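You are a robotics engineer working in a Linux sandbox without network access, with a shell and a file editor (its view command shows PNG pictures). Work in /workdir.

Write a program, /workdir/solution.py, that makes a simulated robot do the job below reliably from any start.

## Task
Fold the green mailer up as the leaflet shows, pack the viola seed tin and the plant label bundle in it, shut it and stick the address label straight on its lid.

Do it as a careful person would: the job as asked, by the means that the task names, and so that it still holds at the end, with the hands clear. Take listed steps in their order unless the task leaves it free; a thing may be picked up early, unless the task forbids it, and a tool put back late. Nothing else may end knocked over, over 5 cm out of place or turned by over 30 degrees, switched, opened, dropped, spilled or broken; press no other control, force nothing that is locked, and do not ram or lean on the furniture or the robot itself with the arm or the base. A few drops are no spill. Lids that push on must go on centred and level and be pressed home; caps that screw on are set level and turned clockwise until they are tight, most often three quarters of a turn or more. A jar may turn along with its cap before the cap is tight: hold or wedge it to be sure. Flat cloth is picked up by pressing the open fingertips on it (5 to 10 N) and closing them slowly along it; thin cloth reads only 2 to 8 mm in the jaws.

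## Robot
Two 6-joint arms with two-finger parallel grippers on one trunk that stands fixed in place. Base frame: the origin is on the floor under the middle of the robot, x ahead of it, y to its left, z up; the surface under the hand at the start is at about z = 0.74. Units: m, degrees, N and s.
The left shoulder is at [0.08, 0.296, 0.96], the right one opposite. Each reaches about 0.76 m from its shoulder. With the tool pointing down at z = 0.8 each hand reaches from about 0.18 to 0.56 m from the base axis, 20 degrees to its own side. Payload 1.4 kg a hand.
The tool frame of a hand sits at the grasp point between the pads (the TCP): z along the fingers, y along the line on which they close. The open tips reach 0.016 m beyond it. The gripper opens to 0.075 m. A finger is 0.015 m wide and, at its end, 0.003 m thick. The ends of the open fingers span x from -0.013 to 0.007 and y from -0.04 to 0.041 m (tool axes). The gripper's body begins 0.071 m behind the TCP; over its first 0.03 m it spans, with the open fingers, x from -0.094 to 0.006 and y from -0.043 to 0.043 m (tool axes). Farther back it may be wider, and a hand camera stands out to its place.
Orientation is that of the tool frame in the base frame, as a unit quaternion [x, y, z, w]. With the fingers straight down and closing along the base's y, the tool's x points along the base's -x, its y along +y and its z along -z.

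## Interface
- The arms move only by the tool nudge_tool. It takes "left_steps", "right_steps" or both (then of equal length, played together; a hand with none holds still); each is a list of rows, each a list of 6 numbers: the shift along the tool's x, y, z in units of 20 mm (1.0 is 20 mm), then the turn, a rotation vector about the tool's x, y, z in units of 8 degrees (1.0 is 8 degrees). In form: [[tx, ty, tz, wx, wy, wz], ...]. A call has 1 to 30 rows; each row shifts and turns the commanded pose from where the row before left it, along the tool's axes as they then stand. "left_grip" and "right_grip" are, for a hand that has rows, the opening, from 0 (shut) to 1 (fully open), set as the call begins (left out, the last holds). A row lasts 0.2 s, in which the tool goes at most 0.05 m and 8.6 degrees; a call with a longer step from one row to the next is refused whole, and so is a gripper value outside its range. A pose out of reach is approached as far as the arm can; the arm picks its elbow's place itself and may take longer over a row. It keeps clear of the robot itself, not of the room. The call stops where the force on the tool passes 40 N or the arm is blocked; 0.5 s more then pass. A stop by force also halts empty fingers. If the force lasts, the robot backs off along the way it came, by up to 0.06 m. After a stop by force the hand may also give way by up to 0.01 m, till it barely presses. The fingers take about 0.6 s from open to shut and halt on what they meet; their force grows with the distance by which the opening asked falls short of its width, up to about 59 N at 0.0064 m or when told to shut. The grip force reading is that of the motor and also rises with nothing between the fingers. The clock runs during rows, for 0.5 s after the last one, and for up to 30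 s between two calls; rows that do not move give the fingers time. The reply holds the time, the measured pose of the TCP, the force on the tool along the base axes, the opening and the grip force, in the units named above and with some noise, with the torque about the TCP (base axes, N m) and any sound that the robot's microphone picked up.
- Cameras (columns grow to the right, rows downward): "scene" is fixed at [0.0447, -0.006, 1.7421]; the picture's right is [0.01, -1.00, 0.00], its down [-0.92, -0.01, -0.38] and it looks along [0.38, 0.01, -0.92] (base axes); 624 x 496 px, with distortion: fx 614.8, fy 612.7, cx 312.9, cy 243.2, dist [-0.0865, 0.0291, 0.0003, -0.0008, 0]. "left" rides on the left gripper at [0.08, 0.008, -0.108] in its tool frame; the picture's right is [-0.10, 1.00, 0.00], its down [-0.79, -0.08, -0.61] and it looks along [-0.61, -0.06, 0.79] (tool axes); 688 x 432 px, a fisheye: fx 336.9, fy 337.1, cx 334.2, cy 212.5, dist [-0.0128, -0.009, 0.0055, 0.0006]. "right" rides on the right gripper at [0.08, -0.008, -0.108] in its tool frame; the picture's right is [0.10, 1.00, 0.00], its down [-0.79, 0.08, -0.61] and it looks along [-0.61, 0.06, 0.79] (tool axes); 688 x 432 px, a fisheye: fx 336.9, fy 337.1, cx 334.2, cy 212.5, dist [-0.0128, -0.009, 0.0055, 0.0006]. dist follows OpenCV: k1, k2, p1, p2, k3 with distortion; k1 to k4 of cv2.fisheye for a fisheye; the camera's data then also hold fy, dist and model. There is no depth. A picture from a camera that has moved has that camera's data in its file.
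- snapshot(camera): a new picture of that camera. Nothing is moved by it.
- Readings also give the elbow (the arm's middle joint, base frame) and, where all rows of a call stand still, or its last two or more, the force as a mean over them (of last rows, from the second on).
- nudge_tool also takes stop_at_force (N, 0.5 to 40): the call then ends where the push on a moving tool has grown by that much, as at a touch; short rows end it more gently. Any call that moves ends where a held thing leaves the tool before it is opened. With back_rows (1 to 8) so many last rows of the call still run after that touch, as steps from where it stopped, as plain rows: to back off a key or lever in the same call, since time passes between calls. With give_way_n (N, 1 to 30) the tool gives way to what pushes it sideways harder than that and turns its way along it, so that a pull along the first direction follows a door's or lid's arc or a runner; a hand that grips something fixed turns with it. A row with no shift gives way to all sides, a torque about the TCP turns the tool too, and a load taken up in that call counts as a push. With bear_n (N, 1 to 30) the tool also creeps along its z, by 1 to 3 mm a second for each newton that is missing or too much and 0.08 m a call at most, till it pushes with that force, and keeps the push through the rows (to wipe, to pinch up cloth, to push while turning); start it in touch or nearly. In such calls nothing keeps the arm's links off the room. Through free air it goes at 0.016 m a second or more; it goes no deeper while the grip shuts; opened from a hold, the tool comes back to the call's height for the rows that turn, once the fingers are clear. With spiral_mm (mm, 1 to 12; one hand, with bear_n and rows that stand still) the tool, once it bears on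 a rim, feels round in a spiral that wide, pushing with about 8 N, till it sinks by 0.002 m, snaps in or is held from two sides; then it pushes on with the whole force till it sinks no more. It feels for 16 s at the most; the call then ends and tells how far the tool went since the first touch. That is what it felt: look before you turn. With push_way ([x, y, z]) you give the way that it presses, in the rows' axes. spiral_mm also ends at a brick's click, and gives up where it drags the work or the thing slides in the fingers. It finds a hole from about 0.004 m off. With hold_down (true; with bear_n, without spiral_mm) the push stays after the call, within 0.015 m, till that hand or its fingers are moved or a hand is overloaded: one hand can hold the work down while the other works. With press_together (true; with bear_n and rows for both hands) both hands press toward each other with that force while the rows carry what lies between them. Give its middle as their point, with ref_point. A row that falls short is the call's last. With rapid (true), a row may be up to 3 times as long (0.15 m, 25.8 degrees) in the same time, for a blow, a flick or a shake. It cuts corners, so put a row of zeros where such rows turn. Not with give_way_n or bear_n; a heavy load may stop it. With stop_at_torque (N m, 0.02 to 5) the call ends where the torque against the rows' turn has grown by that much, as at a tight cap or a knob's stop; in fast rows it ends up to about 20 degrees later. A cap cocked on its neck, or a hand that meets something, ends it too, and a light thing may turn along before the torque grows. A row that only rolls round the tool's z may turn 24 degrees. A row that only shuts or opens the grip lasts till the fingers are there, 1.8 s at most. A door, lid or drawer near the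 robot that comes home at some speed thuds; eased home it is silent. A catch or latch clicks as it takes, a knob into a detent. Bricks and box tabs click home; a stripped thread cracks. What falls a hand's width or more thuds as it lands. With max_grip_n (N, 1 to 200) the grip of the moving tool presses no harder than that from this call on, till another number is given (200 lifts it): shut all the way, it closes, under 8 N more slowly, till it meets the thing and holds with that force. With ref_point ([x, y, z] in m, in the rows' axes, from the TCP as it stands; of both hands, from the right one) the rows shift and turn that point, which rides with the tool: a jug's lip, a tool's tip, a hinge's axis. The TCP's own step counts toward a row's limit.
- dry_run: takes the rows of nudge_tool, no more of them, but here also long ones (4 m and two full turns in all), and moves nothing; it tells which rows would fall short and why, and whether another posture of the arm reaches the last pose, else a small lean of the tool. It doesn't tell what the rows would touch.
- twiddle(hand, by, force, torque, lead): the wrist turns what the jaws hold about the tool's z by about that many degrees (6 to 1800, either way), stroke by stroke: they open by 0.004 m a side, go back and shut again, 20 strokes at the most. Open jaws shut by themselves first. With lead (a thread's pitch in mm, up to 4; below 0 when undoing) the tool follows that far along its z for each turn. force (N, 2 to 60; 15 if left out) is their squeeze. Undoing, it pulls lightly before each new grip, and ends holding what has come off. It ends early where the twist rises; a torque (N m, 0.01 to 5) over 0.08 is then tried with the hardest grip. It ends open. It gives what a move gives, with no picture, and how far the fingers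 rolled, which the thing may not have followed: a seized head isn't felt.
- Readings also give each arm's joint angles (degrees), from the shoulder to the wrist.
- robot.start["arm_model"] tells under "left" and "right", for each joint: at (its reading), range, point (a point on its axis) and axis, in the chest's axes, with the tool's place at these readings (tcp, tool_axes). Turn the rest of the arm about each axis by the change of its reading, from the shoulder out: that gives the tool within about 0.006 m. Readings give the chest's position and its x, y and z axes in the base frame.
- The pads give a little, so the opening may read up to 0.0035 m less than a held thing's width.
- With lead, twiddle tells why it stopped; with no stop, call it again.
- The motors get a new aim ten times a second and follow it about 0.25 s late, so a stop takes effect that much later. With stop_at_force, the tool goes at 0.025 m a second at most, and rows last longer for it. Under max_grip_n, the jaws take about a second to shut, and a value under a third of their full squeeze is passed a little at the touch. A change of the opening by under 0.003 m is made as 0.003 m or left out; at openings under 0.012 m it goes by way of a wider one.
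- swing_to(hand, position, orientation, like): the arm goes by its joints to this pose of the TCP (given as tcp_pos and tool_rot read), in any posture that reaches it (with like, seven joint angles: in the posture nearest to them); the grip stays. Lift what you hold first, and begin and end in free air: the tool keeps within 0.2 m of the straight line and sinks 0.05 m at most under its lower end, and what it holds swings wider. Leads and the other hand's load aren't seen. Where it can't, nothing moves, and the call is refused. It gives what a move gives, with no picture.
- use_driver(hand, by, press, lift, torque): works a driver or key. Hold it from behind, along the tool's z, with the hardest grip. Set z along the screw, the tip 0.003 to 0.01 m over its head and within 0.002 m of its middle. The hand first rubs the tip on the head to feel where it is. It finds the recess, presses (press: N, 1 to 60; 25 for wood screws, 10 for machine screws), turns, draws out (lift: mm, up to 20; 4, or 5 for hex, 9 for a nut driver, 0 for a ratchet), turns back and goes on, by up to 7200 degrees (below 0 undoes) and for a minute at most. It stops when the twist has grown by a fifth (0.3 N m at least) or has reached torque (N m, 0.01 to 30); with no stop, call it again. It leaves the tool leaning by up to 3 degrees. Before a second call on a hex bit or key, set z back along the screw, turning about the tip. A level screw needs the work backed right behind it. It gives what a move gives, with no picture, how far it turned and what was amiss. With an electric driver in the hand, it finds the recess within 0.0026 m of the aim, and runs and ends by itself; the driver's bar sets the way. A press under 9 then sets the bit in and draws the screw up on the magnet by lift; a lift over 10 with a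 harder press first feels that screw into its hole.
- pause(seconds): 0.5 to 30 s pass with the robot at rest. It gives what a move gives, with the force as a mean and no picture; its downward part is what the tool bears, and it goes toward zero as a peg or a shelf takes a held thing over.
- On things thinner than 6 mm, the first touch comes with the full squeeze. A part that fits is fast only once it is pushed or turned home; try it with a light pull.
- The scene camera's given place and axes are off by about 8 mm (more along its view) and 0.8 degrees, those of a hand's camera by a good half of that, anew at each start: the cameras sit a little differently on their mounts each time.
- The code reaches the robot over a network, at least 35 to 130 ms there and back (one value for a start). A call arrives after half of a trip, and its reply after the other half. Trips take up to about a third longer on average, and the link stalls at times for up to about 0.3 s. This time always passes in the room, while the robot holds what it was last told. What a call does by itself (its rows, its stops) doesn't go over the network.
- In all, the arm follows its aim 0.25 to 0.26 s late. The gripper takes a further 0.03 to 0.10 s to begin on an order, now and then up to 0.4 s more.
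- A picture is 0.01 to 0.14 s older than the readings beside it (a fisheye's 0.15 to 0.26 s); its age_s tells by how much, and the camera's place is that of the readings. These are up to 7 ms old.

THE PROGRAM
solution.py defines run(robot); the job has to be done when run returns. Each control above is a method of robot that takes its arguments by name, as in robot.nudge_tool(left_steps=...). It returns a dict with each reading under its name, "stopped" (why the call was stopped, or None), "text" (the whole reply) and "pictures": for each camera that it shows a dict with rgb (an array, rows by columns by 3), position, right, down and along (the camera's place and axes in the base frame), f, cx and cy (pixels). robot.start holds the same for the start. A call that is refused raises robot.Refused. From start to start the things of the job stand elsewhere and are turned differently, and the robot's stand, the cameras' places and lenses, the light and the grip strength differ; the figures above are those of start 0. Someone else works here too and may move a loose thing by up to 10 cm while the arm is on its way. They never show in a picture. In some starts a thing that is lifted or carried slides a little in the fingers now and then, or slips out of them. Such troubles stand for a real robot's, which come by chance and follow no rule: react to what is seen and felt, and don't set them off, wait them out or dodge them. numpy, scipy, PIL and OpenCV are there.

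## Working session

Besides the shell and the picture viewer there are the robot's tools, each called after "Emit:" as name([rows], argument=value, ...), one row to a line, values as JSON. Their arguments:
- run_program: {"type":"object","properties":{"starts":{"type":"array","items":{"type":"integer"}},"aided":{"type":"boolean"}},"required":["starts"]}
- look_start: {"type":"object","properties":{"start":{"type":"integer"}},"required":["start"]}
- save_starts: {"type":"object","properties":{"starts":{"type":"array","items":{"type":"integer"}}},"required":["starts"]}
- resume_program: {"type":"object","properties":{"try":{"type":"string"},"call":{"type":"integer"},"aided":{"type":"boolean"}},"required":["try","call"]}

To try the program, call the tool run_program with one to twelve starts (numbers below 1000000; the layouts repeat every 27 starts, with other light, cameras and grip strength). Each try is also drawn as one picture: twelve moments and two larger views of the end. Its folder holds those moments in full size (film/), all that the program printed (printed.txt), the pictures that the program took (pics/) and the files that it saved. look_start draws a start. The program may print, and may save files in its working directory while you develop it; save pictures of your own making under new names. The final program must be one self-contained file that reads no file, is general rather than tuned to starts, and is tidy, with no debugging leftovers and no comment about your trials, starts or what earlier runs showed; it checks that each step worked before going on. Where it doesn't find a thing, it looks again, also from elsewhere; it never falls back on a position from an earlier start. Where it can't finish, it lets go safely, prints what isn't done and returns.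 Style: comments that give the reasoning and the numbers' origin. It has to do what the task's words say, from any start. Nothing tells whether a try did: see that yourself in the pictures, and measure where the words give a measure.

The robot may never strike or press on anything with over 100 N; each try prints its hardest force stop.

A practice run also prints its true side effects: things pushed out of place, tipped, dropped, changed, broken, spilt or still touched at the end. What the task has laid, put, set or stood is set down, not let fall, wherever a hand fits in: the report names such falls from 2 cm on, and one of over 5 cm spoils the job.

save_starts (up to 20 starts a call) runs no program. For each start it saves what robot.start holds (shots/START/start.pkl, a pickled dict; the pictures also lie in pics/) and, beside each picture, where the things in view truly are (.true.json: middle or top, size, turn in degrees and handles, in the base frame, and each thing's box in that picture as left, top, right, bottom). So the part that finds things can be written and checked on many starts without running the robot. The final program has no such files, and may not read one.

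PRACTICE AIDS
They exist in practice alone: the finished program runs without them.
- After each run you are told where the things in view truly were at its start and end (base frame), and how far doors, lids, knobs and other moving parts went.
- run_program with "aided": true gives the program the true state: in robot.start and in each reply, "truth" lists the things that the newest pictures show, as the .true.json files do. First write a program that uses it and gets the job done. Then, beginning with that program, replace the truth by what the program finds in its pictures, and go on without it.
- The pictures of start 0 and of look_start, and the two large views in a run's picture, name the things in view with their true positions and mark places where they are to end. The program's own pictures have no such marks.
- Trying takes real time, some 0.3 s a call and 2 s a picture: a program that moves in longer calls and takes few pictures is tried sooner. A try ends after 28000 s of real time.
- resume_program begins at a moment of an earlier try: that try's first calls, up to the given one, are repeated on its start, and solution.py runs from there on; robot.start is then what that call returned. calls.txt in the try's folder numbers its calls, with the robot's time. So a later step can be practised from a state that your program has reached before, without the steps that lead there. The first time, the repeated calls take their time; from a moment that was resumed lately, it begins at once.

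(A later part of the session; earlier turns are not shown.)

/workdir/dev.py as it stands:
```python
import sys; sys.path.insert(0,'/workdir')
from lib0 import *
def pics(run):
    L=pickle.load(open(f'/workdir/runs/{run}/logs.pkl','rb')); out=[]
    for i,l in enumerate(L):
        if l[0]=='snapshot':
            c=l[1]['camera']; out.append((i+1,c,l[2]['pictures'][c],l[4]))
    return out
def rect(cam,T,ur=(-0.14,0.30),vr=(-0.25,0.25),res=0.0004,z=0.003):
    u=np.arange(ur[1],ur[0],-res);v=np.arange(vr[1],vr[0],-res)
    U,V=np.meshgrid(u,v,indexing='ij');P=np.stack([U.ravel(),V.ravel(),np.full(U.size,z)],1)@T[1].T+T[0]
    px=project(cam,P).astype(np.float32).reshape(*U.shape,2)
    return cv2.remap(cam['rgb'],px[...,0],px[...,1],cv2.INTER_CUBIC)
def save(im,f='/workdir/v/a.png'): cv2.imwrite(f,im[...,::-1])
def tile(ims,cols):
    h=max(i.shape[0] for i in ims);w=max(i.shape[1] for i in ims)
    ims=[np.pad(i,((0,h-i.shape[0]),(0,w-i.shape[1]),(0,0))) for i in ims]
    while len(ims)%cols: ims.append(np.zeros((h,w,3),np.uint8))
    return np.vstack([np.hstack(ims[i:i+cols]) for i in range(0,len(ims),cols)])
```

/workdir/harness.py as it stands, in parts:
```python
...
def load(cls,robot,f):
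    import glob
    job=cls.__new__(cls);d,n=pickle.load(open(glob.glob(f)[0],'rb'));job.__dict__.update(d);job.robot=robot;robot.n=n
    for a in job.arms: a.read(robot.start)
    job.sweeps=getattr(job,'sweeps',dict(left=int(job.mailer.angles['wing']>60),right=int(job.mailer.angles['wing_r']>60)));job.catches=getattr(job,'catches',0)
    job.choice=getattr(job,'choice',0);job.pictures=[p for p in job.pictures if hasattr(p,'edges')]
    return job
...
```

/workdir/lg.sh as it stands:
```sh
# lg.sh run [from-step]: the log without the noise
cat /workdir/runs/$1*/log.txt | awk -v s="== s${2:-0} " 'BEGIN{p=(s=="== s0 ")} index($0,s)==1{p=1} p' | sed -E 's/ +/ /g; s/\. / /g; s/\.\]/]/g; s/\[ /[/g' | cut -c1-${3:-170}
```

```bash
cd /workdir; cat src/3_arm.py src/4_rig.py
```

```text
# ---------------------------------------------------------------------------- the arms

# From robot.start['arm_model']: a turret, three pitch joints, a swing out of the arm's plane
# and a roll. Counted as below, both arms are the same.
SHOULDER, UPPER_ARM, FOREARM, WRIST = 20.0, 264.0, 252.4, 73.9
ELBOW_KINK = np.radians(13.76)  # the elbow's reading when the arm is straight
WRIST_TO_TCP = vec(44, 0, 166.4)
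# The elbow is kept 14 degrees from straight: that costs 4 mm of reach, and beyond it the arm swings and wanders.
JOINT_LOW = np.radians([-146, -86, 28, -86.5, -86.5, -116.5])
JOINT_HIGH = np.radians([146, 116, 173, 86.5, 86.5, 116.5])
# Measured by pressing on the table and by reversing: the joints' stiffness (N mm a radian), how
# far weight pulls each past its aim and how far friction leaves it behind.
JOINT_STIFFNESS = 1000 * vec(64, 64, 64, 16, 10, 7.7)
JOINT_SAG = np.radians([0, 0.18, 0.22, -0.1, 0, 0])
JOINT_LAG = np.radians([0.23, 0.25, 0.57, 0.58, 0.45, 0.35])
SHOULDER_LAG = np.radians(0.0008)  # more per mm of lever of elbow, wrist and hand together

TIP = vec(-3, 0, 15.5)  # between the ends of the fingers, in tool axes
OPEN = 75.0
# The hand's bulk as balls, in tool axes with their radii: body, wrist and camera.
HAND_BALLS = np.array([[x, y, -93, 32] for x in (-70, -18) for y in (-20, 20)] + [[-44, 0, -155, 35], [88, 0, -118, 25]])
MOTOR_RADIUS = 30
FINGER_BALLS = [(-3, 1, 10, 7), (-17, 4, -24, 17)]  # y is counted from the pad
# The robot keeps a fatter hull than that off its own trunk. These balls fit where dry runs fall short.
GUARD_BALLS = np.array([[85, 0, -115, 33], [-53, 0, -50, 87], [-33, 0, 0, 63], [-47, 0, -169, 50]])


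def linkage(q):
    """The TCP, the tool's axes, and a point and the axis of each joint, from the arm's base."""
    turret = rotation(Z * q[0])
    upper, fore, wrist = (turret @ rotation(Y * a) for a in (q[1], q[1] + q[2] - ELBOW_KINK, q[1] + q[2] + q[3]))
    tool = wrist @ rotation(-X * q[4]) @ rotation(Z * q[5])
    points = np.cumsum([0 * X, SHOULDER * turret[:, 0], UPPER_ARM * upper[:, 2], FOREARM * fore[:, 2],
                        WRIST * wrist[:, 2], 0 * X], 0)
    axes = np.array([Z, turret[:, 1], turret[:, 1], turret[:, 1], -wrist[:, 0], tool[:, 2]])
    return points[-1] + tool @ WRIST_TO_TCP, tool, points, axes


def posture(tcp, tool):
    """The inverse of linkage with the elbow up, for one pose or many. Too far a pose gives an
    elbow angle below the straight arm's."""
    centre = tcp - tool @ WRIST_TO_TCP
    turret = np.arctan2(centre[..., 1], centre[..., 0])
    outward = np.stack([np.cos(turret), np.sin(turret), 0 * turret], -1)
    sideways = np.cross(Z, outward)
    x, y, z = np.moveaxis(tool, -1, 0)
    pitch = np.arctan2((z * outward).sum(-1), z[..., 2]) % (2 * np.pi)
    swing = np.arcsin(np.clip((z * sideways).sum(-1), -1, 1))
    swing_axis = -np.cos(pitch)[..., None] * outward + np.sin(pitch)[..., None] * Z
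    roll = np.arctan2((y * swing_axis).sum(-1), -(x * swing_axis).sum(-1))
    out, up = norm(centre[..., :2]) - SHOULDER - WRIST * np.sin(pitch), centre[..., 2] - WRIST * np.cos(pitch)
    cosine = (out ** 2 + up ** 2 - UPPER_ARM ** 2 - FOREARM ** 2) / (2 * UPPER_ARM * FOREARM)
    bend = np.arccos(np.clip(cosine, -1, 1))
    shoulder = np.arctan2(out, up) - np.arctan2(FOREARM * np.sin(bend), UPPER_ARM + FOREARM * np.cos(bend))
    elbow = bend + ELBOW_KINK
    return np.stack([turret, shoulder, elbow - 2 * np.maximum(cosine - 1, 0), pitch - shoulder - elbow, swing, roll], -1)


def leeway(q):
    """Degrees from the nearer end of each joint's range."""
    return np.degrees(np.minimum(q - JOINT_LOW, JOINT_HIGH - q))


def chest_guards(tcp, tool):
    return tcp + GUARD_BALLS[:, :3] @ tool.T


# A step of a path: the fingertips' place, the tool's axes, the force they are to exert and the
# number of rows. What is left out stays as it was.
To = namedtuple('To', 'point turn push rows', defaults=(None,) * 4)


class Arm:
    """One arm: its calibration, its readings, and the commands that get its fingertips to a place."""

    # Spreads of the calibration's unknowns, from the robot's description: six joint offsets,
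    # then shift and turn of the arm's base and of the camera on its mount (mm and radians).
    DOUBT = np.repeat([0.05, 0.05, 5, 0.015, 4, 0.01], 3)

    def __init__(self, name, start):
        self.name, self.suffix = name, '' if name == 'left' else '_r'
        self.mirror = np.eye(3) if name == 'left' else MIRROR
        joints = 1000 * (np.array(start['arm_model'][name]['point']) + start['chest position'])
        self.base = vec(*joints[0, :2], joints[1, 2])
        self.errors = np.zeros(18)
        self.read(start)
        tcp, tool = self.reading
        eye, axes = Picture(start['pictures'][name], np.ones(3)).told
        self.mount = tool.T @ (eye - tcp), tool.T @ axes
        self.resync()

    def own(self, name):
        """The panel of that name on this arm's side."""
        return name + self.suffix if name + self.suffix in PANELS else name

    def read(self, reply):
        self.reading = (1000 * np.array(reply[self.name + '_tcp_pos']),
                        Rotation.from_quat(reply[self.name + '_tool_rot']).as_matrix())
        self.q = posture(self.reading[0] - self.base, self.reading[1])
        self.gap, self.squeeze = 1000 * reply[self.name + '_finger_gap'], reply[self.name + '_grip_force']

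    def resync(self, sent=None):
        """Aim at where the hand is. After a stop the robot's command is that pose too."""
        self.sent, self.aim_q, self.aim = sent or self.reading, self.q, self.true_pose(self.q)
        self.push, self.heading = np.zeros(3), np.zeros(6)

    def told_pose(self, q):
        tcp, tool = linkage(q)[:2]
        return self.base + tcp, tool

    def true_pose(self, q, errors=None):
        errors = self.errors if errors is None else errors
        tcp, tool = linkage(q + errors[:6])[:2]
        tilt = rotation(errors[9:12])
        return self.base + errors[6:9] + tilt @ tcp, tilt @ tool

    def true_camera(self, q, errors=None):
        errors = self.errors if errors is None else errors
        tcp, tool = self.true_pose(q, errors)
        return tcp + tool @ (self.mount[0] + errors[12:15]), tool @ rotation(errors[15:]) @ self.mount[1]

    def motor(self, tcp, tool):
        """The middle of the motor that stands out from the wrist, away from the shoulder."""
        centre = tcp - tool @ WRIST_TO_TCP
        return centre + 70 * unit(np.cross(tool[..., 2], np.cross(Z, centre - self.base)))

    def balls(self, q):
        """The hand's balls in the room, then those of the wrist's motor and of the forearm."""
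        tcp, tool = self.true_pose(q)
        forearm = self.base + np.linspace(*linkage(q + self.errors[:6])[2][2:4], 4)
        return (np.vstack([tcp + HAND_BALLS[:, :3] @ tool.T, self.motor(tcp, tool), forearm]),
                np.r_[HAND_BALLS[:, 3], MOTOR_RADIUS, np.full(4, 36)])

    def chest_room(self, guards):
        """From the guard balls to the trunk's beam and to this arm's own column on it."""
        def corner(out, up):
            return np.hypot(np.maximum(out, 0), np.maximum(up, 0)) + np.minimum(np.maximum(out, up), 0)

        beam = corner(guards[..., 0] - 152, guards[..., 2] - 846)
        column = corner(norm(guards[..., :2] - self.base[:2]) - 42, guards[..., 2] - 988)
        return (np.minimum(beam, column) - GUARD_BALLS[:, 3]).min(-1)

    def joints_at(self, step, frame, tip=TIP):
        """The joints for a step of a path, whether or not they are within their range."""
        end, tool, _ = self.goal(step, frame, self.mirror @ tip)
        return self.joints_for(end - tool @ self.mirror @ tip, tool)

    def joints_of(self, picture):
        """The joints' readings at a picture, which follow from its camera's told place."""
        tool = picture.told[1] @ self.mount[1].T
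        return posture(picture.told[0] - tool @ self.mount[0] - self.base, tool)

    def joints_for(self, tcp, tool):
        tilt = rotation(self.errors[9:12])
        return posture((tcp - self.base - self.errors[6:9]) @ tilt, tilt.T @ tool) - self.errors[:6]

    def deflection(self, q, push, tip):
        """How far beyond q the soft joints must be asked to go for that push. A hand that trails
        its command by some 150 mm counts as blocked, so far out the push is cut short."""
        tcp, tool, points, axes = linkage(q + self.errors[:6])
        levers = np.cross(axes, tcp + tool @ tip - points)
        change = levers @ push / JOINT_STIFFNESS
        return change * 125 / max(125, norm(change @ levers))

    def solve(self, point, tool, tip, push):
        """Joints that put the tip on the point. At their ends and at the trunk the tool's attitude gives way."""
        def crowding(q):
            return max(0, 8 - self.chest_room(chest_guards(*self.told_pose(q + self.deflection(q, push, tip)))))

        def misses(q):
            tcp, turned = self.true_pose(q)
            return np.r_[tcp + turned @ tip - point, 10 * rotvec_of(turned @ tool.T), crowding(q) / 3]

        q = self.joints_for(point - tool @ tip, tool)
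        # A roll that is beyond both of its ends stays at the nearer one.
        q[5] -= 2 * np.pi * round((q[5] - self.aim_q[5] / 2) / (2 * np.pi))
        if leeway(q).min() > 0 and not crowding(q):
            return q
        best = least_squares(misses, np.clip(q, JOINT_LOW + 0.01, JOINT_HIGH - 0.01), bounds=(JOINT_LOW, JOINT_HIGH),
                             ftol=1e-4)
        if norm(best.fun[:3]) > 5:
            raise Trouble(f'the {self.name} hand cannot reach that far')
        return best.x

    def command(self, q, push, tip):
        """The pose to ask for so that the joints come to rest at q and exert that push."""
        self.heading = np.clip(self.heading + (q - self.aim_q) / np.radians(0.15), -1, 1)
        self.aim_q = q
        tcp, tool, points, _ = linkage(q)
        levers = norm(np.array([points[2], points[3], tcp - tool @ vec(44, 0, 100)])[:, :2] - points[1, :2]).sum()
        lag = JOINT_LAG + np.eye(6)[1] * SHOULDER_LAG * levers
        return self.told_pose(np.clip(q - JOINT_SAG + lag * self.heading + self.deflection(q, push, tip),
                                      JOINT_LOW - 0.015, JOINT_HIGH + 0.015))

    def goal(self, step, frame, tip):
        """The tip's place, the tool's axes and the push at the end of a step, in the base frame."""
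        origin, axes = frame[0], frame[1] @ self.mirror
        return (self.aim[0] + self.aim[1] @ tip if step.point is None else origin + axes @ step.point,
                self.aim[1] if step.turn is None else axes @ step.turn @ self.mirror,
                self.push if step.push is None else axes @ (step.push * np.ones(3)))

    def plan(self, steps, frame, tip, stride):
        """One command a row. The tip goes straight; the attitude goes the way of the joints."""
        tip, commands = self.mirror @ tip, []
        for step in steps:
            start, q0, push0 = self.aim[0] + self.aim[1] @ tip, self.aim_q, self.push
            end, tool, push = self.goal(step, frame, tip)
            q1 = self.solve(end, tool, tip, push)
            rows = step.rows or int(np.ceil(max(norm(end - start) / stride, np.degrees(abs(q1 - q0).max()) / 8,
                                                norm(rotvec_of(tool @ self.aim[1].T)) / np.radians(6.5),
                                                norm(push - push0) / 5, 1) - 1e-6))
            for t in np.arange(1, rows + 1) / rows:
                force = push0 + t * (push - push0)
                q = q1 if t == 1 else self.solve(start + t * (end - start), self.true_pose(q0 + t * (q1 - q0))[1], tip, force)
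                commands.append(self.command(q, force, tip))
            self.aim, self.push = (end - tool @ tip, tool), push
        return commands

    def local(self, pose, frame, tip):
        axes = frame[1] @ self.mirror
        return (pose[0] + pose[1] @ self.mirror @ tip - frame[0]) @ axes, axes.T @ pose[1] @ self.mirror


# ---------------------------------------------------------------------------- moving and looking

AT_REST = 6  # still rows before a hand's picture: far out, the arm swings for a second after a quick move


class Rig:
    """The two arms and three cameras, and what is known of the mailer."""

    def __init__(self, robot):
        self.robot = robot
        self.left, self.right = self.arms = Arm('left', robot.start), Arm('right', robot.start)
        self.scene_error = np.zeros(6)
        self.table_colours = {}
        self.mailer = Mailer((0, 0, 0))
        self.sounds = ''

    def call(self, control, **arguments):
        try:
            reply = getattr(self.robot, control)(**arguments)
        except self.robot.Refused as refusal:
            raise Trouble(f'{control} was refused: {refusal}') from refusal
        if 'left_tcp_pos' in reply:
            for arm in self.arms:
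                arm.read(reply)
            self.sounds += ' '.join(re.findall('heard: (.*)', reply['text'])) + ' '
        return reply

    def other(self, arm):
        return self.right if arm is self.left else self.left

    def settle(self, arm):
        """Rows are relative, so the robot's command has to be known: this sets it to where the hand is."""
        arm.resync()
        self.call('swing_to', hand=arm.name, position=(arm.sent[0] / 1000).tolist(),
                  orientation=Rotation.from_matrix(arm.sent[1]).as_quat().tolist())

    def move(self, paths, frame=None, tip=TIP, stride=20, gap=None, squeeze=200, still=0):
        """Play a path for one arm or for both, in the mailer's frame unless another is given."""
        plans = {arm: arm.plan(steps or [To()], frame or self.mailer.frame, tip, stride) for arm, steps in paths.items()}
        length = max(map(len, plans.values())) + still
        queue = [{arm: plan[min(i, len(plan) - 1)] for arm, plan in plans.items()} for i in range(length)]
        options = {} if gap is None else {arm.name + '_grip': gap / OPEN for arm in paths}
        # Lifting the limit on the squeeze while opening jerks what is held, so it is only set to close.
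        if gap is not None and all(gap <= max(arm.gap, 0) for arm in paths):
            options['max_grip_n'] = squeeze
        stops = 0
        while queue:
            rows, sources, poses = self.rows_for(queue)
            reply = self.call('nudge_tool', **options, **{arm.name + '_steps': rows[arm] for arm in rows})
            if reply['stopped']:
                stops += 1
                row = self.after_stop(reply['stopped'], stops)
                # A stop takes the push out of both hands, so both are sent their commands again.
                queue = [{**{arm: arm.sent for arm in self.arms}, **entry} for entry in queue[sources[min(row, len(sources)) - 1]:]]
                for arm in self.arms:
                    arm.sent = arm.reading
            else:
                queue, options = queue[sources[self.rows_done(reply['text'], poses) - 1] + 1:], {}

    def after_stop(self, reason, stops):
        """The row to go on from, if the stop was harmless: card that only shifted in the jaws, a single
        jolt to the hand that holds the mailer, or a hand that counts as blocked by what it is meant to push."""
        where = re.search(r'row (\d+) \((left|right) hand\): the (held|force|arm)', reason)
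        if where:
            arm = getattr(self, where.group(2))
            harmless = {'held': arm.gap > 0.8 and stops < 5, 'force': arm.push[2] < -10 and stops < 2,
                        'arm': arm.push.any() and stops < 2}
            if harmless[where.group(3)]:
                return int(where.group(1))
        for arm in self.arms:
            arm.resync()
        raise Trouble('a move ' + reason.split(';')[0])

    def rows_done(self, text, poses):
        """A row that falls short ends the call, and the command stays where that row got to. With
        the soft joints' long way to a push, a little short only means a little less force."""
        shortfalls = re.findall(r'(left|right) hand out of reach.*?row (\d+).*?short by ([\d.]+) m', text)
        done = min([int(row) for _, row, _ in shortfalls] + [len(commands) - 1 for commands in poses.values()])
        for arm, commands in poses.items():
            short = sum(1000 * float(metres) for name, _, metres in shortfalls if name == arm.name)
            (tcp0, tool0), (tcp1, tool1) = commands[done - 1:done + 1]
            share = max(0, 1 - short / (norm(tcp1 - tcp0) + 1e-9))
            arm.sent = tcp0 + share * (tcp1 - tcp0), tool0 @ rotation(share * rotvec_of(tool0.T @ tool1))
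        if any(float(metres) > 0.025 for _, _, metres in shortfalls):
            raise Trouble('a move fell short')
        return done

    @staticmethod
    def rows_for(queue):
        """As much of the queue as fits in one call: the rows, the entry that each comes from, and
        the commanded poses before and after each."""
        rows, sources, poses = {arm: [] for arm in queue[0]}, [], {arm: [arm.sent] for arm in queue[0]}
        for i, entry in enumerate(queue):
            changes = {arm: (tcp - arm.sent[0], rotvec_of(arm.sent[1].T @ tool)) for arm, (tcp, tool) in entry.items()}
            # A row may go 50 mm and 8.6 degrees, and a call may have 30 rows.
            count = 1 + int(max(max(norm(shift) / 49, np.degrees(norm(turn)) / 8.5) for shift, turn in changes.values()))
            if len(sources) + count > 30:
                break
            for arm, (shift, turn) in changes.items():
                for _ in range(count):
                    tcp, tool = poses[arm][-1]
                    rows[arm].append((np.r_[shift @ tool / 20, np.degrees(turn) / 8] / count).tolist())
                    poses[arm].append((tcp + shift / count, tool @ rotation(turn / count)))
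                arm.sent = entry[arm]
            sources += [i] * count
        return rows, sources, poses

    def go(self, arm, *steps, **options):
        self.move({arm: steps}, **options)

    def check(self, ok, complaint):
        if not ok:
            raise Trouble(complaint)

    def pinch(self, arm, squeeze, *steps, between=(1, 6.5), frame=None):
        """Shut the jaws, which takes a second under a limit. One layer of card reads 2 to 3.5 mm."""
        self.go(arm, *steps, frame=frame, gap=0, squeeze=squeeze, still=2 if steps else 5)
        if arm.gap > between[1]:  # from wide open it takes longer
            self.wait(1)
        self.mark('pinched')
        self.check(between[0] < arm.gap < between[1], f'the {arm.name} jaws shut on {arm.gap:.1f} mm')

    def hold_still(self, arm, seconds):
        """Give the crease in these jaws time to set."""
        self.mark('top')
        self.check(arm.gap > 1, f'the card slipped from the {arm.name} jaws')
        self.wait(seconds)

    def wait(self, seconds):
        if self.call('pause', seconds=seconds)['stopped']:
            for arm in self.arms:
                arm.resync()
            raise Trouble('a hand was stopped while it waited')

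    def mark(self, tag):
        pass

    def at(self, arm, tip=TIP, frame=None):
        """Where the fingertips are, in the arm's own mirrored frame."""
        return arm.local(arm.true_pose(arm.q), frame or self.mailer.frame, tip)[0]

    def aimed_at(self, arm, tip=TIP, frame=None):
        return arm.local(arm.aim, frame or self.mailer.frame, tip)[0]

    def picture(self, camera, shot=None):
        picture = Picture(shot or self.call('snapshot', camera=camera)['pictures'][camera], self.table_colours.get(camera))
        picture.arm = {arm.name: arm for arm in self.arms}.get(camera)
        self.place_camera(picture)
        return picture

    def camera_of(self, picture, errors):
        if picture.arm:
            return picture.arm.true_camera(picture.arm.joints_of(picture), errors)
        return picture.told[0] + errors[:3], rotation(errors[3:]) @ picture.told[1]

    def place_camera(self, picture):
        picture.eye, picture.axes = self.camera_of(picture, picture.arm.errors if picture.arm else self.scene_error)

    # ------------------------------------------------------------------------ calibration

    def park(self, *arms):
        """Out to the side and above everything on the table."""
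        self.move({arm: [To(vec(260, 340, 190), leaning(5, 0))] for arm in arms}, frame=flat_frame(0, 0, 0), stride=45)

    def find_blank(self):
        """From the scene camera, and once more with the arms out of its way if that is unclear."""
        for attempt in range(3):
            try:
                picture = self.picture('scene')
                poses = grid(np.arange(180, 580, 14), np.arange(-320, 321, 14), np.arange(-55, 56, 5))
                mailer, score = search_pose(Mailer((0, 0, 0)), [picture], poses)
                if score > 0.45:
                    self.mailer = fit_mailer(mailer, [picture], (20, 20, 8), {}, (0.1, 0.01), (20, 12, 8, 5, 3), True).mailer
                    return picture
            except Trouble:
                pass
            self.move({arm: [To(vec(260 - 60 * attempt, 380 + 50 * attempt, 200), leaning(5, 10))] for arm in self.arms},
                      frame=flat_frame(0, 0, 0), stride=45)
        raise Trouble('the flat mailer was not found')

    def camera_slopes(self, arm, q):
        """How the hand camera's place depends on the calibration's unknowns, each scaled by its spread."""
        eye, axes = arm.true_camera(q)
        moved = [arm.true_camera(q, arm.errors + 0.01 * change) for change in np.diag(Arm.DOUBT)]
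        return 100 * np.array([np.r_[e - eye, 250 * rotvec_of(a @ axes.T)] for e, a in moved]).T

    def calibration_postures(self, arm, lens, count=11):
        """Postures that see much of the blank's outline and together tell most about the arm."""
        rng, (origin, axes) = np.random.default_rng(0), self.mailer.frame
        corners = self.mailer.edges[:, :, 0].reshape(-1, 3)
        corners = corners[norm(corners - origin) > 120]
        candidates = []
        for _ in range(3000):
            tool = leaning(rng.uniform(-10, 45), rng.uniform(-50, 20), rng.uniform(-120, 120))
            tool = axes @ arm.mirror @ tool @ arm.mirror
            q = arm.joints_for(origin + axes @ arm.mirror @ rng.uniform((-60, -30, 110), (130, 130, 170)), tool)
            if tool[2, 2] > -0.6 or leeway(q).min() < 11.5:
                continue
            lens.eye, lens.axes = arm.true_camera(q)
            pixels = lens.pixels(corners)
            # The hand fills the picture's lower part, and the chest plate reaches out to x = 110.
            seen = (abs(pixels[:, 0] - lens.middle[0]) < 290) & (pixels[:, 1] > 20) & (pixels[:, 1] < 300)
            if seen.mean() > 0.6 and min(lens.eye[0], arm.true_pose(q)[0][0] - 130 * tool[0, 2]) > 215 and len(candidates) < 120:
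                candidates.append((q, self.camera_slopes(arm, q)))
        chosen, known = [], np.eye(18)
        while candidates and len(chosen) < count:
            q, slopes = candidates.pop(np.argmax([np.linalg.slogdet(known + s.T @ s)[1] for _, s in candidates]))
            known += slopes.T @ slopes
            chosen.append(q)
        route = [arm.q]
        while chosen:
            route.append(chosen.pop(np.argmin([abs(q - route[-1]).max() for q in chosen])))
        return route[1:]

    def sight(self, picture, doubt):
        """The camera's place in the blank's frame as this picture tells it, and its weights; or None."""
        self.place_camera(picture)
        reaches = [r for r in (40, 30, 20, 14, 10, 7, 5, 3, 2, 2) if r <= 8 * doubt]
        fit = fit_mailer(self.mailer, [picture], (1e-3,) * 3, {}, (4 * doubt, doubt), reaches, True)
        eye, axes = picture.eye + fit.cameras[0, :3], rotation(np.radians(fit.cameras[0, 3:])) @ picture.axes
        match = match_edges(self.mailer, picture, eye, axes)
        fits = (abs(match.gap) < 2 * edge_noise(match, picture))[match.firm]
        if fits.sum() < 120 or fits.mean() < 0.7:
            return None
        # A hand rests about 0.6 mm and 0.15 degrees off any calibration.
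        spread = np.linalg.inv(fit.weight[3:, 3:]) + np.diag(np.repeat([0.6, 0.15], 3) ** 2) * (picture.arm is not None)
        origin, turn = self.mailer.frame
        return picture, (eye - origin) @ turn, turn.T @ axes, np.linalg.cholesky(np.linalg.inv(spread)).T

    def adjust(self, sights):
        """The errors of both arms and of the scene camera, and the blank's pose, that fit all sights."""
        doubt = np.r_[Arm.DOUBT, Arm.DOUBT, np.repeat([10, 0.012], 3), 100, 100, 20]
        slots = {self.left: slice(0, 18), self.right: slice(18, 36), None: slice(36, 42)}
        centre = np.r_[np.zeros(42), self.mailer.pose]
        unknowns = np.r_[self.left.errors, self.right.errors, self.scene_error, self.mailer.pose]

        def miss(sight, values):
            picture, eye, axes, weights = sight
            origin, turn = flat_frame(*values[42:])
            expected = self.camera_of(picture, values[slots[picture.arm]])
            return weights @ np.r_[expected[0] - origin - turn @ eye, np.degrees(rotvec_of(expected[1] @ (turn @ axes).T))]

        for round_ in range(3):
            weight, pull = np.eye(45), (unknowns - centre) / doubt
            for sight in sights:
                now, slope = miss(sight, unknowns), np.zeros((6, 45))
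                for k in np.r_[slots[sight[0].arm], 42:45]:
                    slope[:, k] = 1000 * (miss(sight, unknowns + np.eye(45)[k] * doubt / 1000) - now)
                trust = 1 / (1 + now @ now / 30) if round_ else 1
                weight += trust * slope.T @ slope
                pull += trust * slope.T @ now
            unknowns -= doubt * np.linalg.solve(weight, pull)
        self.left.errors, self.right.errors, self.scene_error = (unknowns[s] for s in slots.values())
        self.mailer = Mailer(unknowns[42:])
        return np.array([norm(miss(sight, unknowns)) for sight in sights])

    def calibrate(self):
        """The hands are some degrees and so a centimetre or two from where they read. The flat
        blank is a target of known shape: each hand looks at it from many postures."""
        for arm in self.arms:
            self.settle(arm)
        for _ in range(3):
            pictures = [self.find_blank()]
            self.table_colours['scene'] = pictures[0].table_colour
            self.park(*self.arms)
            pictures.append(self.picture('scene'))
            sights = list(filter(None, [self.sight(p, 5) for p in pictures]))
            for arm in self.arms:
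                lens = Picture(self.robot.start['pictures'][arm.name], np.ones(3))
                for i, q in enumerate(self.calibration_postures(arm, lens)):
                    # By the joints' readings, so that the path does not change as the calibration grows.
                    arm.aim = arm.true_pose(arm.aim_q)
                    tcp, tool = arm.true_pose(q)
                    self.go(arm, To(arm.mirror @ tcp, arm.mirror @ tool @ arm.mirror), frame=flat_frame(0, 0, 0, 0),
                            tip=0 * TIP, stride=45, gap=OPEN, still=AT_REST)
                    pictures.append(self.picture(arm.name))
                    sights += filter(None, [self.sight(pictures[-1], 5)])
                    if i in (0, 3):
                        self.adjust(sights)
                    if i % 4 == 1:  # the arm now hides another part of the table
                        pictures.append(self.picture('scene'))
                self.table_colours[arm.name] = np.median([p.table_colour for p in pictures if p.arm is arm], 0)
                arm.aim = arm.true_pose(arm.aim_q)
                self.park(arm)
                pictures.append(self.picture('scene'))
                self.adjust(sights)
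            sights = list(filter(None, [self.sight(p, 1) for p in pictures]))
            misses = self.adjust(sights)
            for arm in self.arms:
                arm.aim = arm.true_pose(arm.aim_q)
            for picture in pictures:
                self.place_camera(picture)
            # Sights that disagree mean that the blank was moved meanwhile.
            agreeing = [sight[0].arm for sight, miss in zip(sights, misses) if miss < 7]
            if min(map(agreeing.count, self.arms)) >= 8 and agreeing.count(None) >= 3:
                return pictures
        raise Trouble('the arms could not be calibrated on the blank')
```

```bash
cd /workdir; python hv.py 146_start436 9 BUNDLE 434 520 2>&1 | head -40; sh lg.sh 146_start436 9 200 | head -60; cat w2.py
```

```text
known [567.2 193.3 740. ] -90.0
447 0.47 [549.6 149.2 740. ] 17.2 [([0.581, 0.184, 0.748], 91.0)]
450 0.61 [625.2 151.9 740. ] -90.0 [([0.581, 0.184, 0.748], 91.0)]
452 0.58 [553.  209.3 740. ] -15.4 [([0.581, 0.184, 0.748], 91.0)]
455 0.79 [599.5 174.6 740. ] -89.1 [([0.581, 0.184, 0.748], 91.0)]
457 0.79 [548.  209.6 740. ] -89.1 [([0.581, 0.184, 0.748], 91.0)]
459 0.89 [567.6 196.3 740. ] -89.4 [([0.581, 0.184, 0.748], 91.0)]
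473 0.54 [560.7 185.5 740. ] 26.9 [([0.581, 0.184, 0.748], 91.0)]
477 0.57 [555.7 192.  740. ] 21.7 [([0.581, 0.184, 0.748], 91.0)]
481 0.85 [589.1 181.  740. ] -89.4 [([0.581, 0.184, 0.748], 91.0)]
483 0.84 [553.8 205.8 740. ] -89.4 [([0.581, 0.184, 0.748], 91.0)]
485 0.89 [568.5 198.8 740. ] -89.1 [([0.581, 0.184, 0.748], 91.0)]
487 0.83 [593.6 177.3 740. ] -89.4 [([0.581, 0.184, 0.748], 91.0)]
501 0.53 [561.7 182.1 740. ] 26.6 [([0.581, 0.184, 0.748], 91.0)]
505 0.58 [555.9 190.4 740. ] 21.4 [([0.581, 0.184, 0.748], 91.0)]
509 0.89 [578.3 190.2 740. ] -89.4 [([0.581, 0.184, 0.748], 91.0)]
512 0.67 [579.2 195.2 740. ] -89.4 [([0.584, 0.184, 0.748], 91.0)]
517 0.19 [709.6 154.2 740. ] 77.7 [([0.347, 0.121, 0.843], 114.0)]
520 0.2 [588.   74.7 740. ] -28.0 [([0.415, -0.063, 0.839], 114.0)]
== s9 pack the label bundle call 434 clock 860.9 MB 467
435 score 0.20 [36.1 -30.2 0 ] | d [-2 -0] 0 
 plan [405 -26 11] Llid=13
 plan -> [420 -45 24]
440 pinched | d [-2 -0] 0 L[-14 90 29][1 1 -1]g8.8
448 LOOK [418 -45 24] 
 plan [418 -45 24] Llid=6
459 TROUBLE While trying to pack the label bundle: the plant label bundle could not be made out from close by.
 ! 464 stopped in row 1 (left hand): the arm was blocked; the commanded pose is now the measured one
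464 TROUBLE While backing off: a move stopped in row 1 (left hand): the arm was blocked.
478 LOOK [418 -46 24] 
479 score 0.21 [37.1 -31.7 0 ] | d [-0 1] 0 
 plan [418 -46 24] Lchest=2 Llid=6
487 TROUBLE While trying to pack the label bundle: the plant label bundle could not be made out from close by.
506 LOOK [418 -46 24] 
507 score 0.21 [36.6 -31.7 0 ] | d [-0 1] 0 
 plan [418 -46 24] Lchest=2 Llid=6
513 gripped score 0.67 [-5 1 0] 0 | d [-0 1] 0 L[243 153 3][1 1 -4]g21.4
518 LOOK [417 -45 24] 
521 above score 0.65 [-0.6 1.5 0 ] -90 | d [-0 -0] 0 L[-21 -3 93][0 2 -3]g21.4
523 seated | d [0 0] 0 L[-26 -6 9][-1 1 0]g21.4
531 LOOK [418 -45 24] 
532 score 0.77 [-24.1 -2.2 0 ] | d [-2 1] 0 
== s10 fold the tuck flap call 532 clock 1036.8 MB 467
 plan [418 -45 24] Lj5=4
 plan -> [400 0 0]
537 pinched | d [-2 0] 0 L[-15 91 29][0 2 -1]g8.8
545 LOOK [397 5 0] 
549 pinched | d [-1 3] 0 R[-14 87 31][1 -2 1]g8.8
552 LOOK [397 7 0] llw=2
556 pinched tf=14 l=10 | d [2 0] -1 L[26 56 196][-2 1 1]g3.4 R[-16 88 28][-1 -4 -2]g8.8
558 top l=-2 tf=117 llw=-5 riw=86 rwt=95 | d [-2 -3] -6 L[3 58 164][-24 3 27]g5.5 R[-22 89 24][-7 -3 -6]g9.7
568 LOOK [396 7 -4] l=4 tf=80 llw=2 rwt=82 riw=98 ERR tf=80(70)
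== s11 fold the left wing call 568 clock 1119.2 MB 467
572 pinched riw=87 rwt=94 | d [-2 3] 0 R[-14 89 31][1 -1 1]g8.8
575 LOOK [395 8 -4] rwt=82 riw=98
579 pinched llw=-2 riw=87 rwt=94 | d [0 2] 0 L[52 102 118][-1 0 0]g2.1 R[-16 87 28][-2 -3 -2]g8.8
581 top tf=70 l=-2 llw=65 | d [-0 1] 0 L[38 89 123][5 -2 5]g2.1 R[-16 88 28][-2 -3 -2]g8.8
587 LOOK [396 9 -3] l=1 tf=80 llw=36 rwt=82 riw=98
590 wing tf=70 l=-7 llw=153 riw=86 rwt=94 | d [-1 1] 0 L[42 50 125][11 1 10]g0.0 R[-17 88 27][-1 -3 -3]g8.8
598 LOOK [397 10 -4] l=-2 tf=82 llw=93 rwt=82 riw=98 ERR tf=82(70)
== s12 fold the right wing call 598 clock 1191.2 MB 467
602 pinched llw=90 rwt=93 | d [-1 -1] 0 L[-23 89 42][1 0 2]g8.8
605 LOOK [398 7 -5] llw=93 rwt=82
609 pinched llw=90 riw=86 rwt=93 rlw=3 | d [-2 1] 0 L[-27 89 38][-2 -2 -3]g8.8 R[54 102 118][0 0 0]g2.1
611 top rlw=66 | d [-2 1] 0 L[-27 89 38][-1 -2 -3]g8.8 R[36 89 122][3 -2 4]g2.1
617 LOOK [399 8 -5] l=2 rlw=25 rwt=82 riw=98
620 wing tf=70 l=-6 riw=86 rwt=93 rlw=150 | d [-2 0] 0 L[-27 88 38][-1 -3 -3]g8.8 R[41 51 124][11 1 9]g0.0
628 LOOK [398 8 -4] l=-1 tf=81 llw=92 rlw=88 rwt=82 riw=98 ERR tf=81(70)
== s13 shut the lid call 628 clock 1261.9 MB 467
 plan [398 8 -4] Lj2=6
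 plan -> [380 30 4]
633 pinched tf=70 llw=89 rwt=93 | d [-0 -1] 0 L[-24 90 42][0 0 1]g8.8
641 LOOK [377 35 4] tf=81 rwt=82 ERR tf=81(70)
644 press l=10 tf=124 rwt=93 | d [-0 -1] 0 L[32 7 149][-8 3 -12]g39.9
646 43 tf=119 l=22 | d [-0 -1] 0 L[-1 6 129][12 1 6]g40.5
 ! 647 stopped in row 4 (left hand): the held thing left the tool; the commanded pose is now the measured one
649 fork tf=132 l=36 | d [-4 -1] 0 L[-12 5 119][4 1 6]g27.3
651 60 tf=126 l=58 | d [-4 -1] 0 L[-30 6 97][-5 2 0]g27.3
653 in tf=122 l=77 | d [-2 -2] 1 L[-37 5 72][-6 1 -3]g27.3
import pickle,sys,numpy as np
run,a,b=sys.argv[1],int(sys.argv[2]),int(sys.argv[3])
import glob
L=pickle.load(open(glob.glob(f'runs/{run}*')[0]+'/logs.pkl','rb'))
for name,k,r,n in L:
    if a<=n<=b and name!='snapshot':
        print(n,name,{x:(len(v) if 'steps' in x else np.round(v,2)) for x,v in k.items() if x not in('position','orientation','hand')},'L',r['left_force'],'R',r['right_force'],[round(x) for x in r['left_joint angles']],[round(x) for x in r['right_joint angles']],(r['stopped'] or '')[:30])
```

```bash
cd /workdir; cat > w9.py <<'E'
import pickle,sys,glob,numpy as np
run,a,b=sys.argv[1],int(sys.argv[2]),int(sys.argv[3])
L=pickle.load(open(glob.glob(f'runs/{run}*')[0]+'/logs.pkl','rb'))
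for name,k,r,n in L:
    if a<=n<=b:
        print(n,name,k.get('camera',''),len(k.get('left_steps',[])),r.get('clock'),r.get('left_joint angles'),r.get('left_tcp_pos'),r.get('left_force'),(r.get('stopped') or '')[:30])
E
python w9.py 146_start436 448 460; python w9.py 146_start436 479 488;python w9.py 146_start436 507 513; python hv.py 146_start436 9 BUNDLE 455 487 >/dev/null; ls runs/146_start436*/pics | tail -5; cat runs/146_start436*/calls.txt | sed -n 452,462p | cut -c1-200
```

```text
448 snapshot right 0 None None None None 
449 nudge_tool  30 891.2 [12.0, 67.0, 0.0, 26.6, 70.0, 79.7, -75.0] [0.6198, 0.1937, 0.869] [-5.8, 0.9, -1.2] 
450 snapshot left 0 None None None None 
451 nudge_tool  20 896.2 [-9.0, -6.4, 0.0, 115.1, 67.0, 89.6, -6.0] [0.273, 0.3371, 0.9579] [0.7, 0.3, 0.8] 
452 snapshot left 0 None None None None 
453 snapshot scene 0 None None None None 
454 nudge_tool  27 903.3 [11.9, 65.8, 0.0, 30.6, 73.0, 79.6, -75.1] [0.5955, 0.1992, 0.8572] [-5.8, 0.8, -1.2] 
455 snapshot left 0 None None None None 
456 nudge_tool  10 906.3 [14.5, 52.5, 0.0, 58.7, 50.7, 82.5, -71.9] [0.5903, 0.1828, 0.8517] [5.1, -1.4, -0.2] 
457 snapshot left 0 None None None None 
458 nudge_tool  16 910.5 [10.4, 56.1, 0.0, 49.9, 67.8, 79.4, -76.1] [0.5613, 0.2197, 0.8523] [-2.8, 0.3, -1.2] 
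459 snapshot left 0 None None None None 
460 nudge_tool  4 912.3 [10.3, 56.2, 0.0, 48.2, 68.7, 79.4, -76.1] [0.5645, 0.2197, 0.8592] [-2.7, 1.6, -0.2] 
479 snapshot scene 0 None None None None 
480 nudge_tool  29 953.6 [11.8, 65.0, 0.0, 32.2, 73.9, 79.6, -74.7] [0.5875, 0.2016, 0.8564] [-6.0, 1.6, -0.7] 
481 snapshot left 0 None None None None 
482 nudge_tool  11 956.8 [14.1, 49.2, 0.0, 65.0, 48.0, 82.5, -72.5] [0.5787, 0.1903, 0.8505] [5.8, -1.0, -0.4] 
483 snapshot left 0 None None None None 
484 nudge_tool  9 959.7 [10.6, 57.6, 0.0, 47.2, 68.5, 79.7, -75.4] [0.5662, 0.2179, 0.8517] [-4.8, 0.5, -1.3] 
485 snapshot left 0 None None None None 
486 nudge_tool  8 962.5 [11.0, 66.2, 0.0, 29.8, 72.4, 79.5, -75.1] [0.6016, 0.2062, 0.8579] [-6.0, 1.6, -1.3] 
487 snapshot left 0 None None None None 
488 nudge_tool  4 964.2 [10.9, 67.0, 0.0, 27.7, 72.0, 79.7, -75.1] [0.6096, 0.2061, 0.8618] [1.1, 0.0, -0.9] 
507 snapshot scene 0 None None None None 
508 nudge_tool  30 1005.7 [11.9, 64.3, 0.0, 34.1, 74.6, 79.7, -74.7] [0.5787, 0.2033, 0.8535] [-5.4, 1.1, -0.9] 
509 snapshot left 0 None None None None 
510 nudge_tool  9 1008.5 [13.7, 75.7, 0.0, 32.0, 65.8, 80.0, -72.6] [0.5895, 0.1835, 0.7623] [4.2, -0.3, 5.1] 
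511 nudge_tool  7 1011.3 [13.7, 74.8, 0.0, 34.0, 63.9, 80.1, -72.6] [0.5914, 0.1836, 0.7622] [-0.4, 0.8, 1.9] 
512 snapshot left 0 None None None None 
513 snapshot scene 0 None None None None 
739_left.png
740_right.json
740_right.png
741_scene.json
741_scene.png
452 896.3 s snapshot
453 896.5 s snapshot
454 903.3 s nudge_tool
455 903.4 s snapshot
456 906.3 s nudge_tool
457 906.4 s snapshot
458 910.5 s nudge_tool
459 910.6 s snapshot
460 912.3 s nudge_tool
461 915.0 s nudge_tool
462 916.4 s nudge_tool
```

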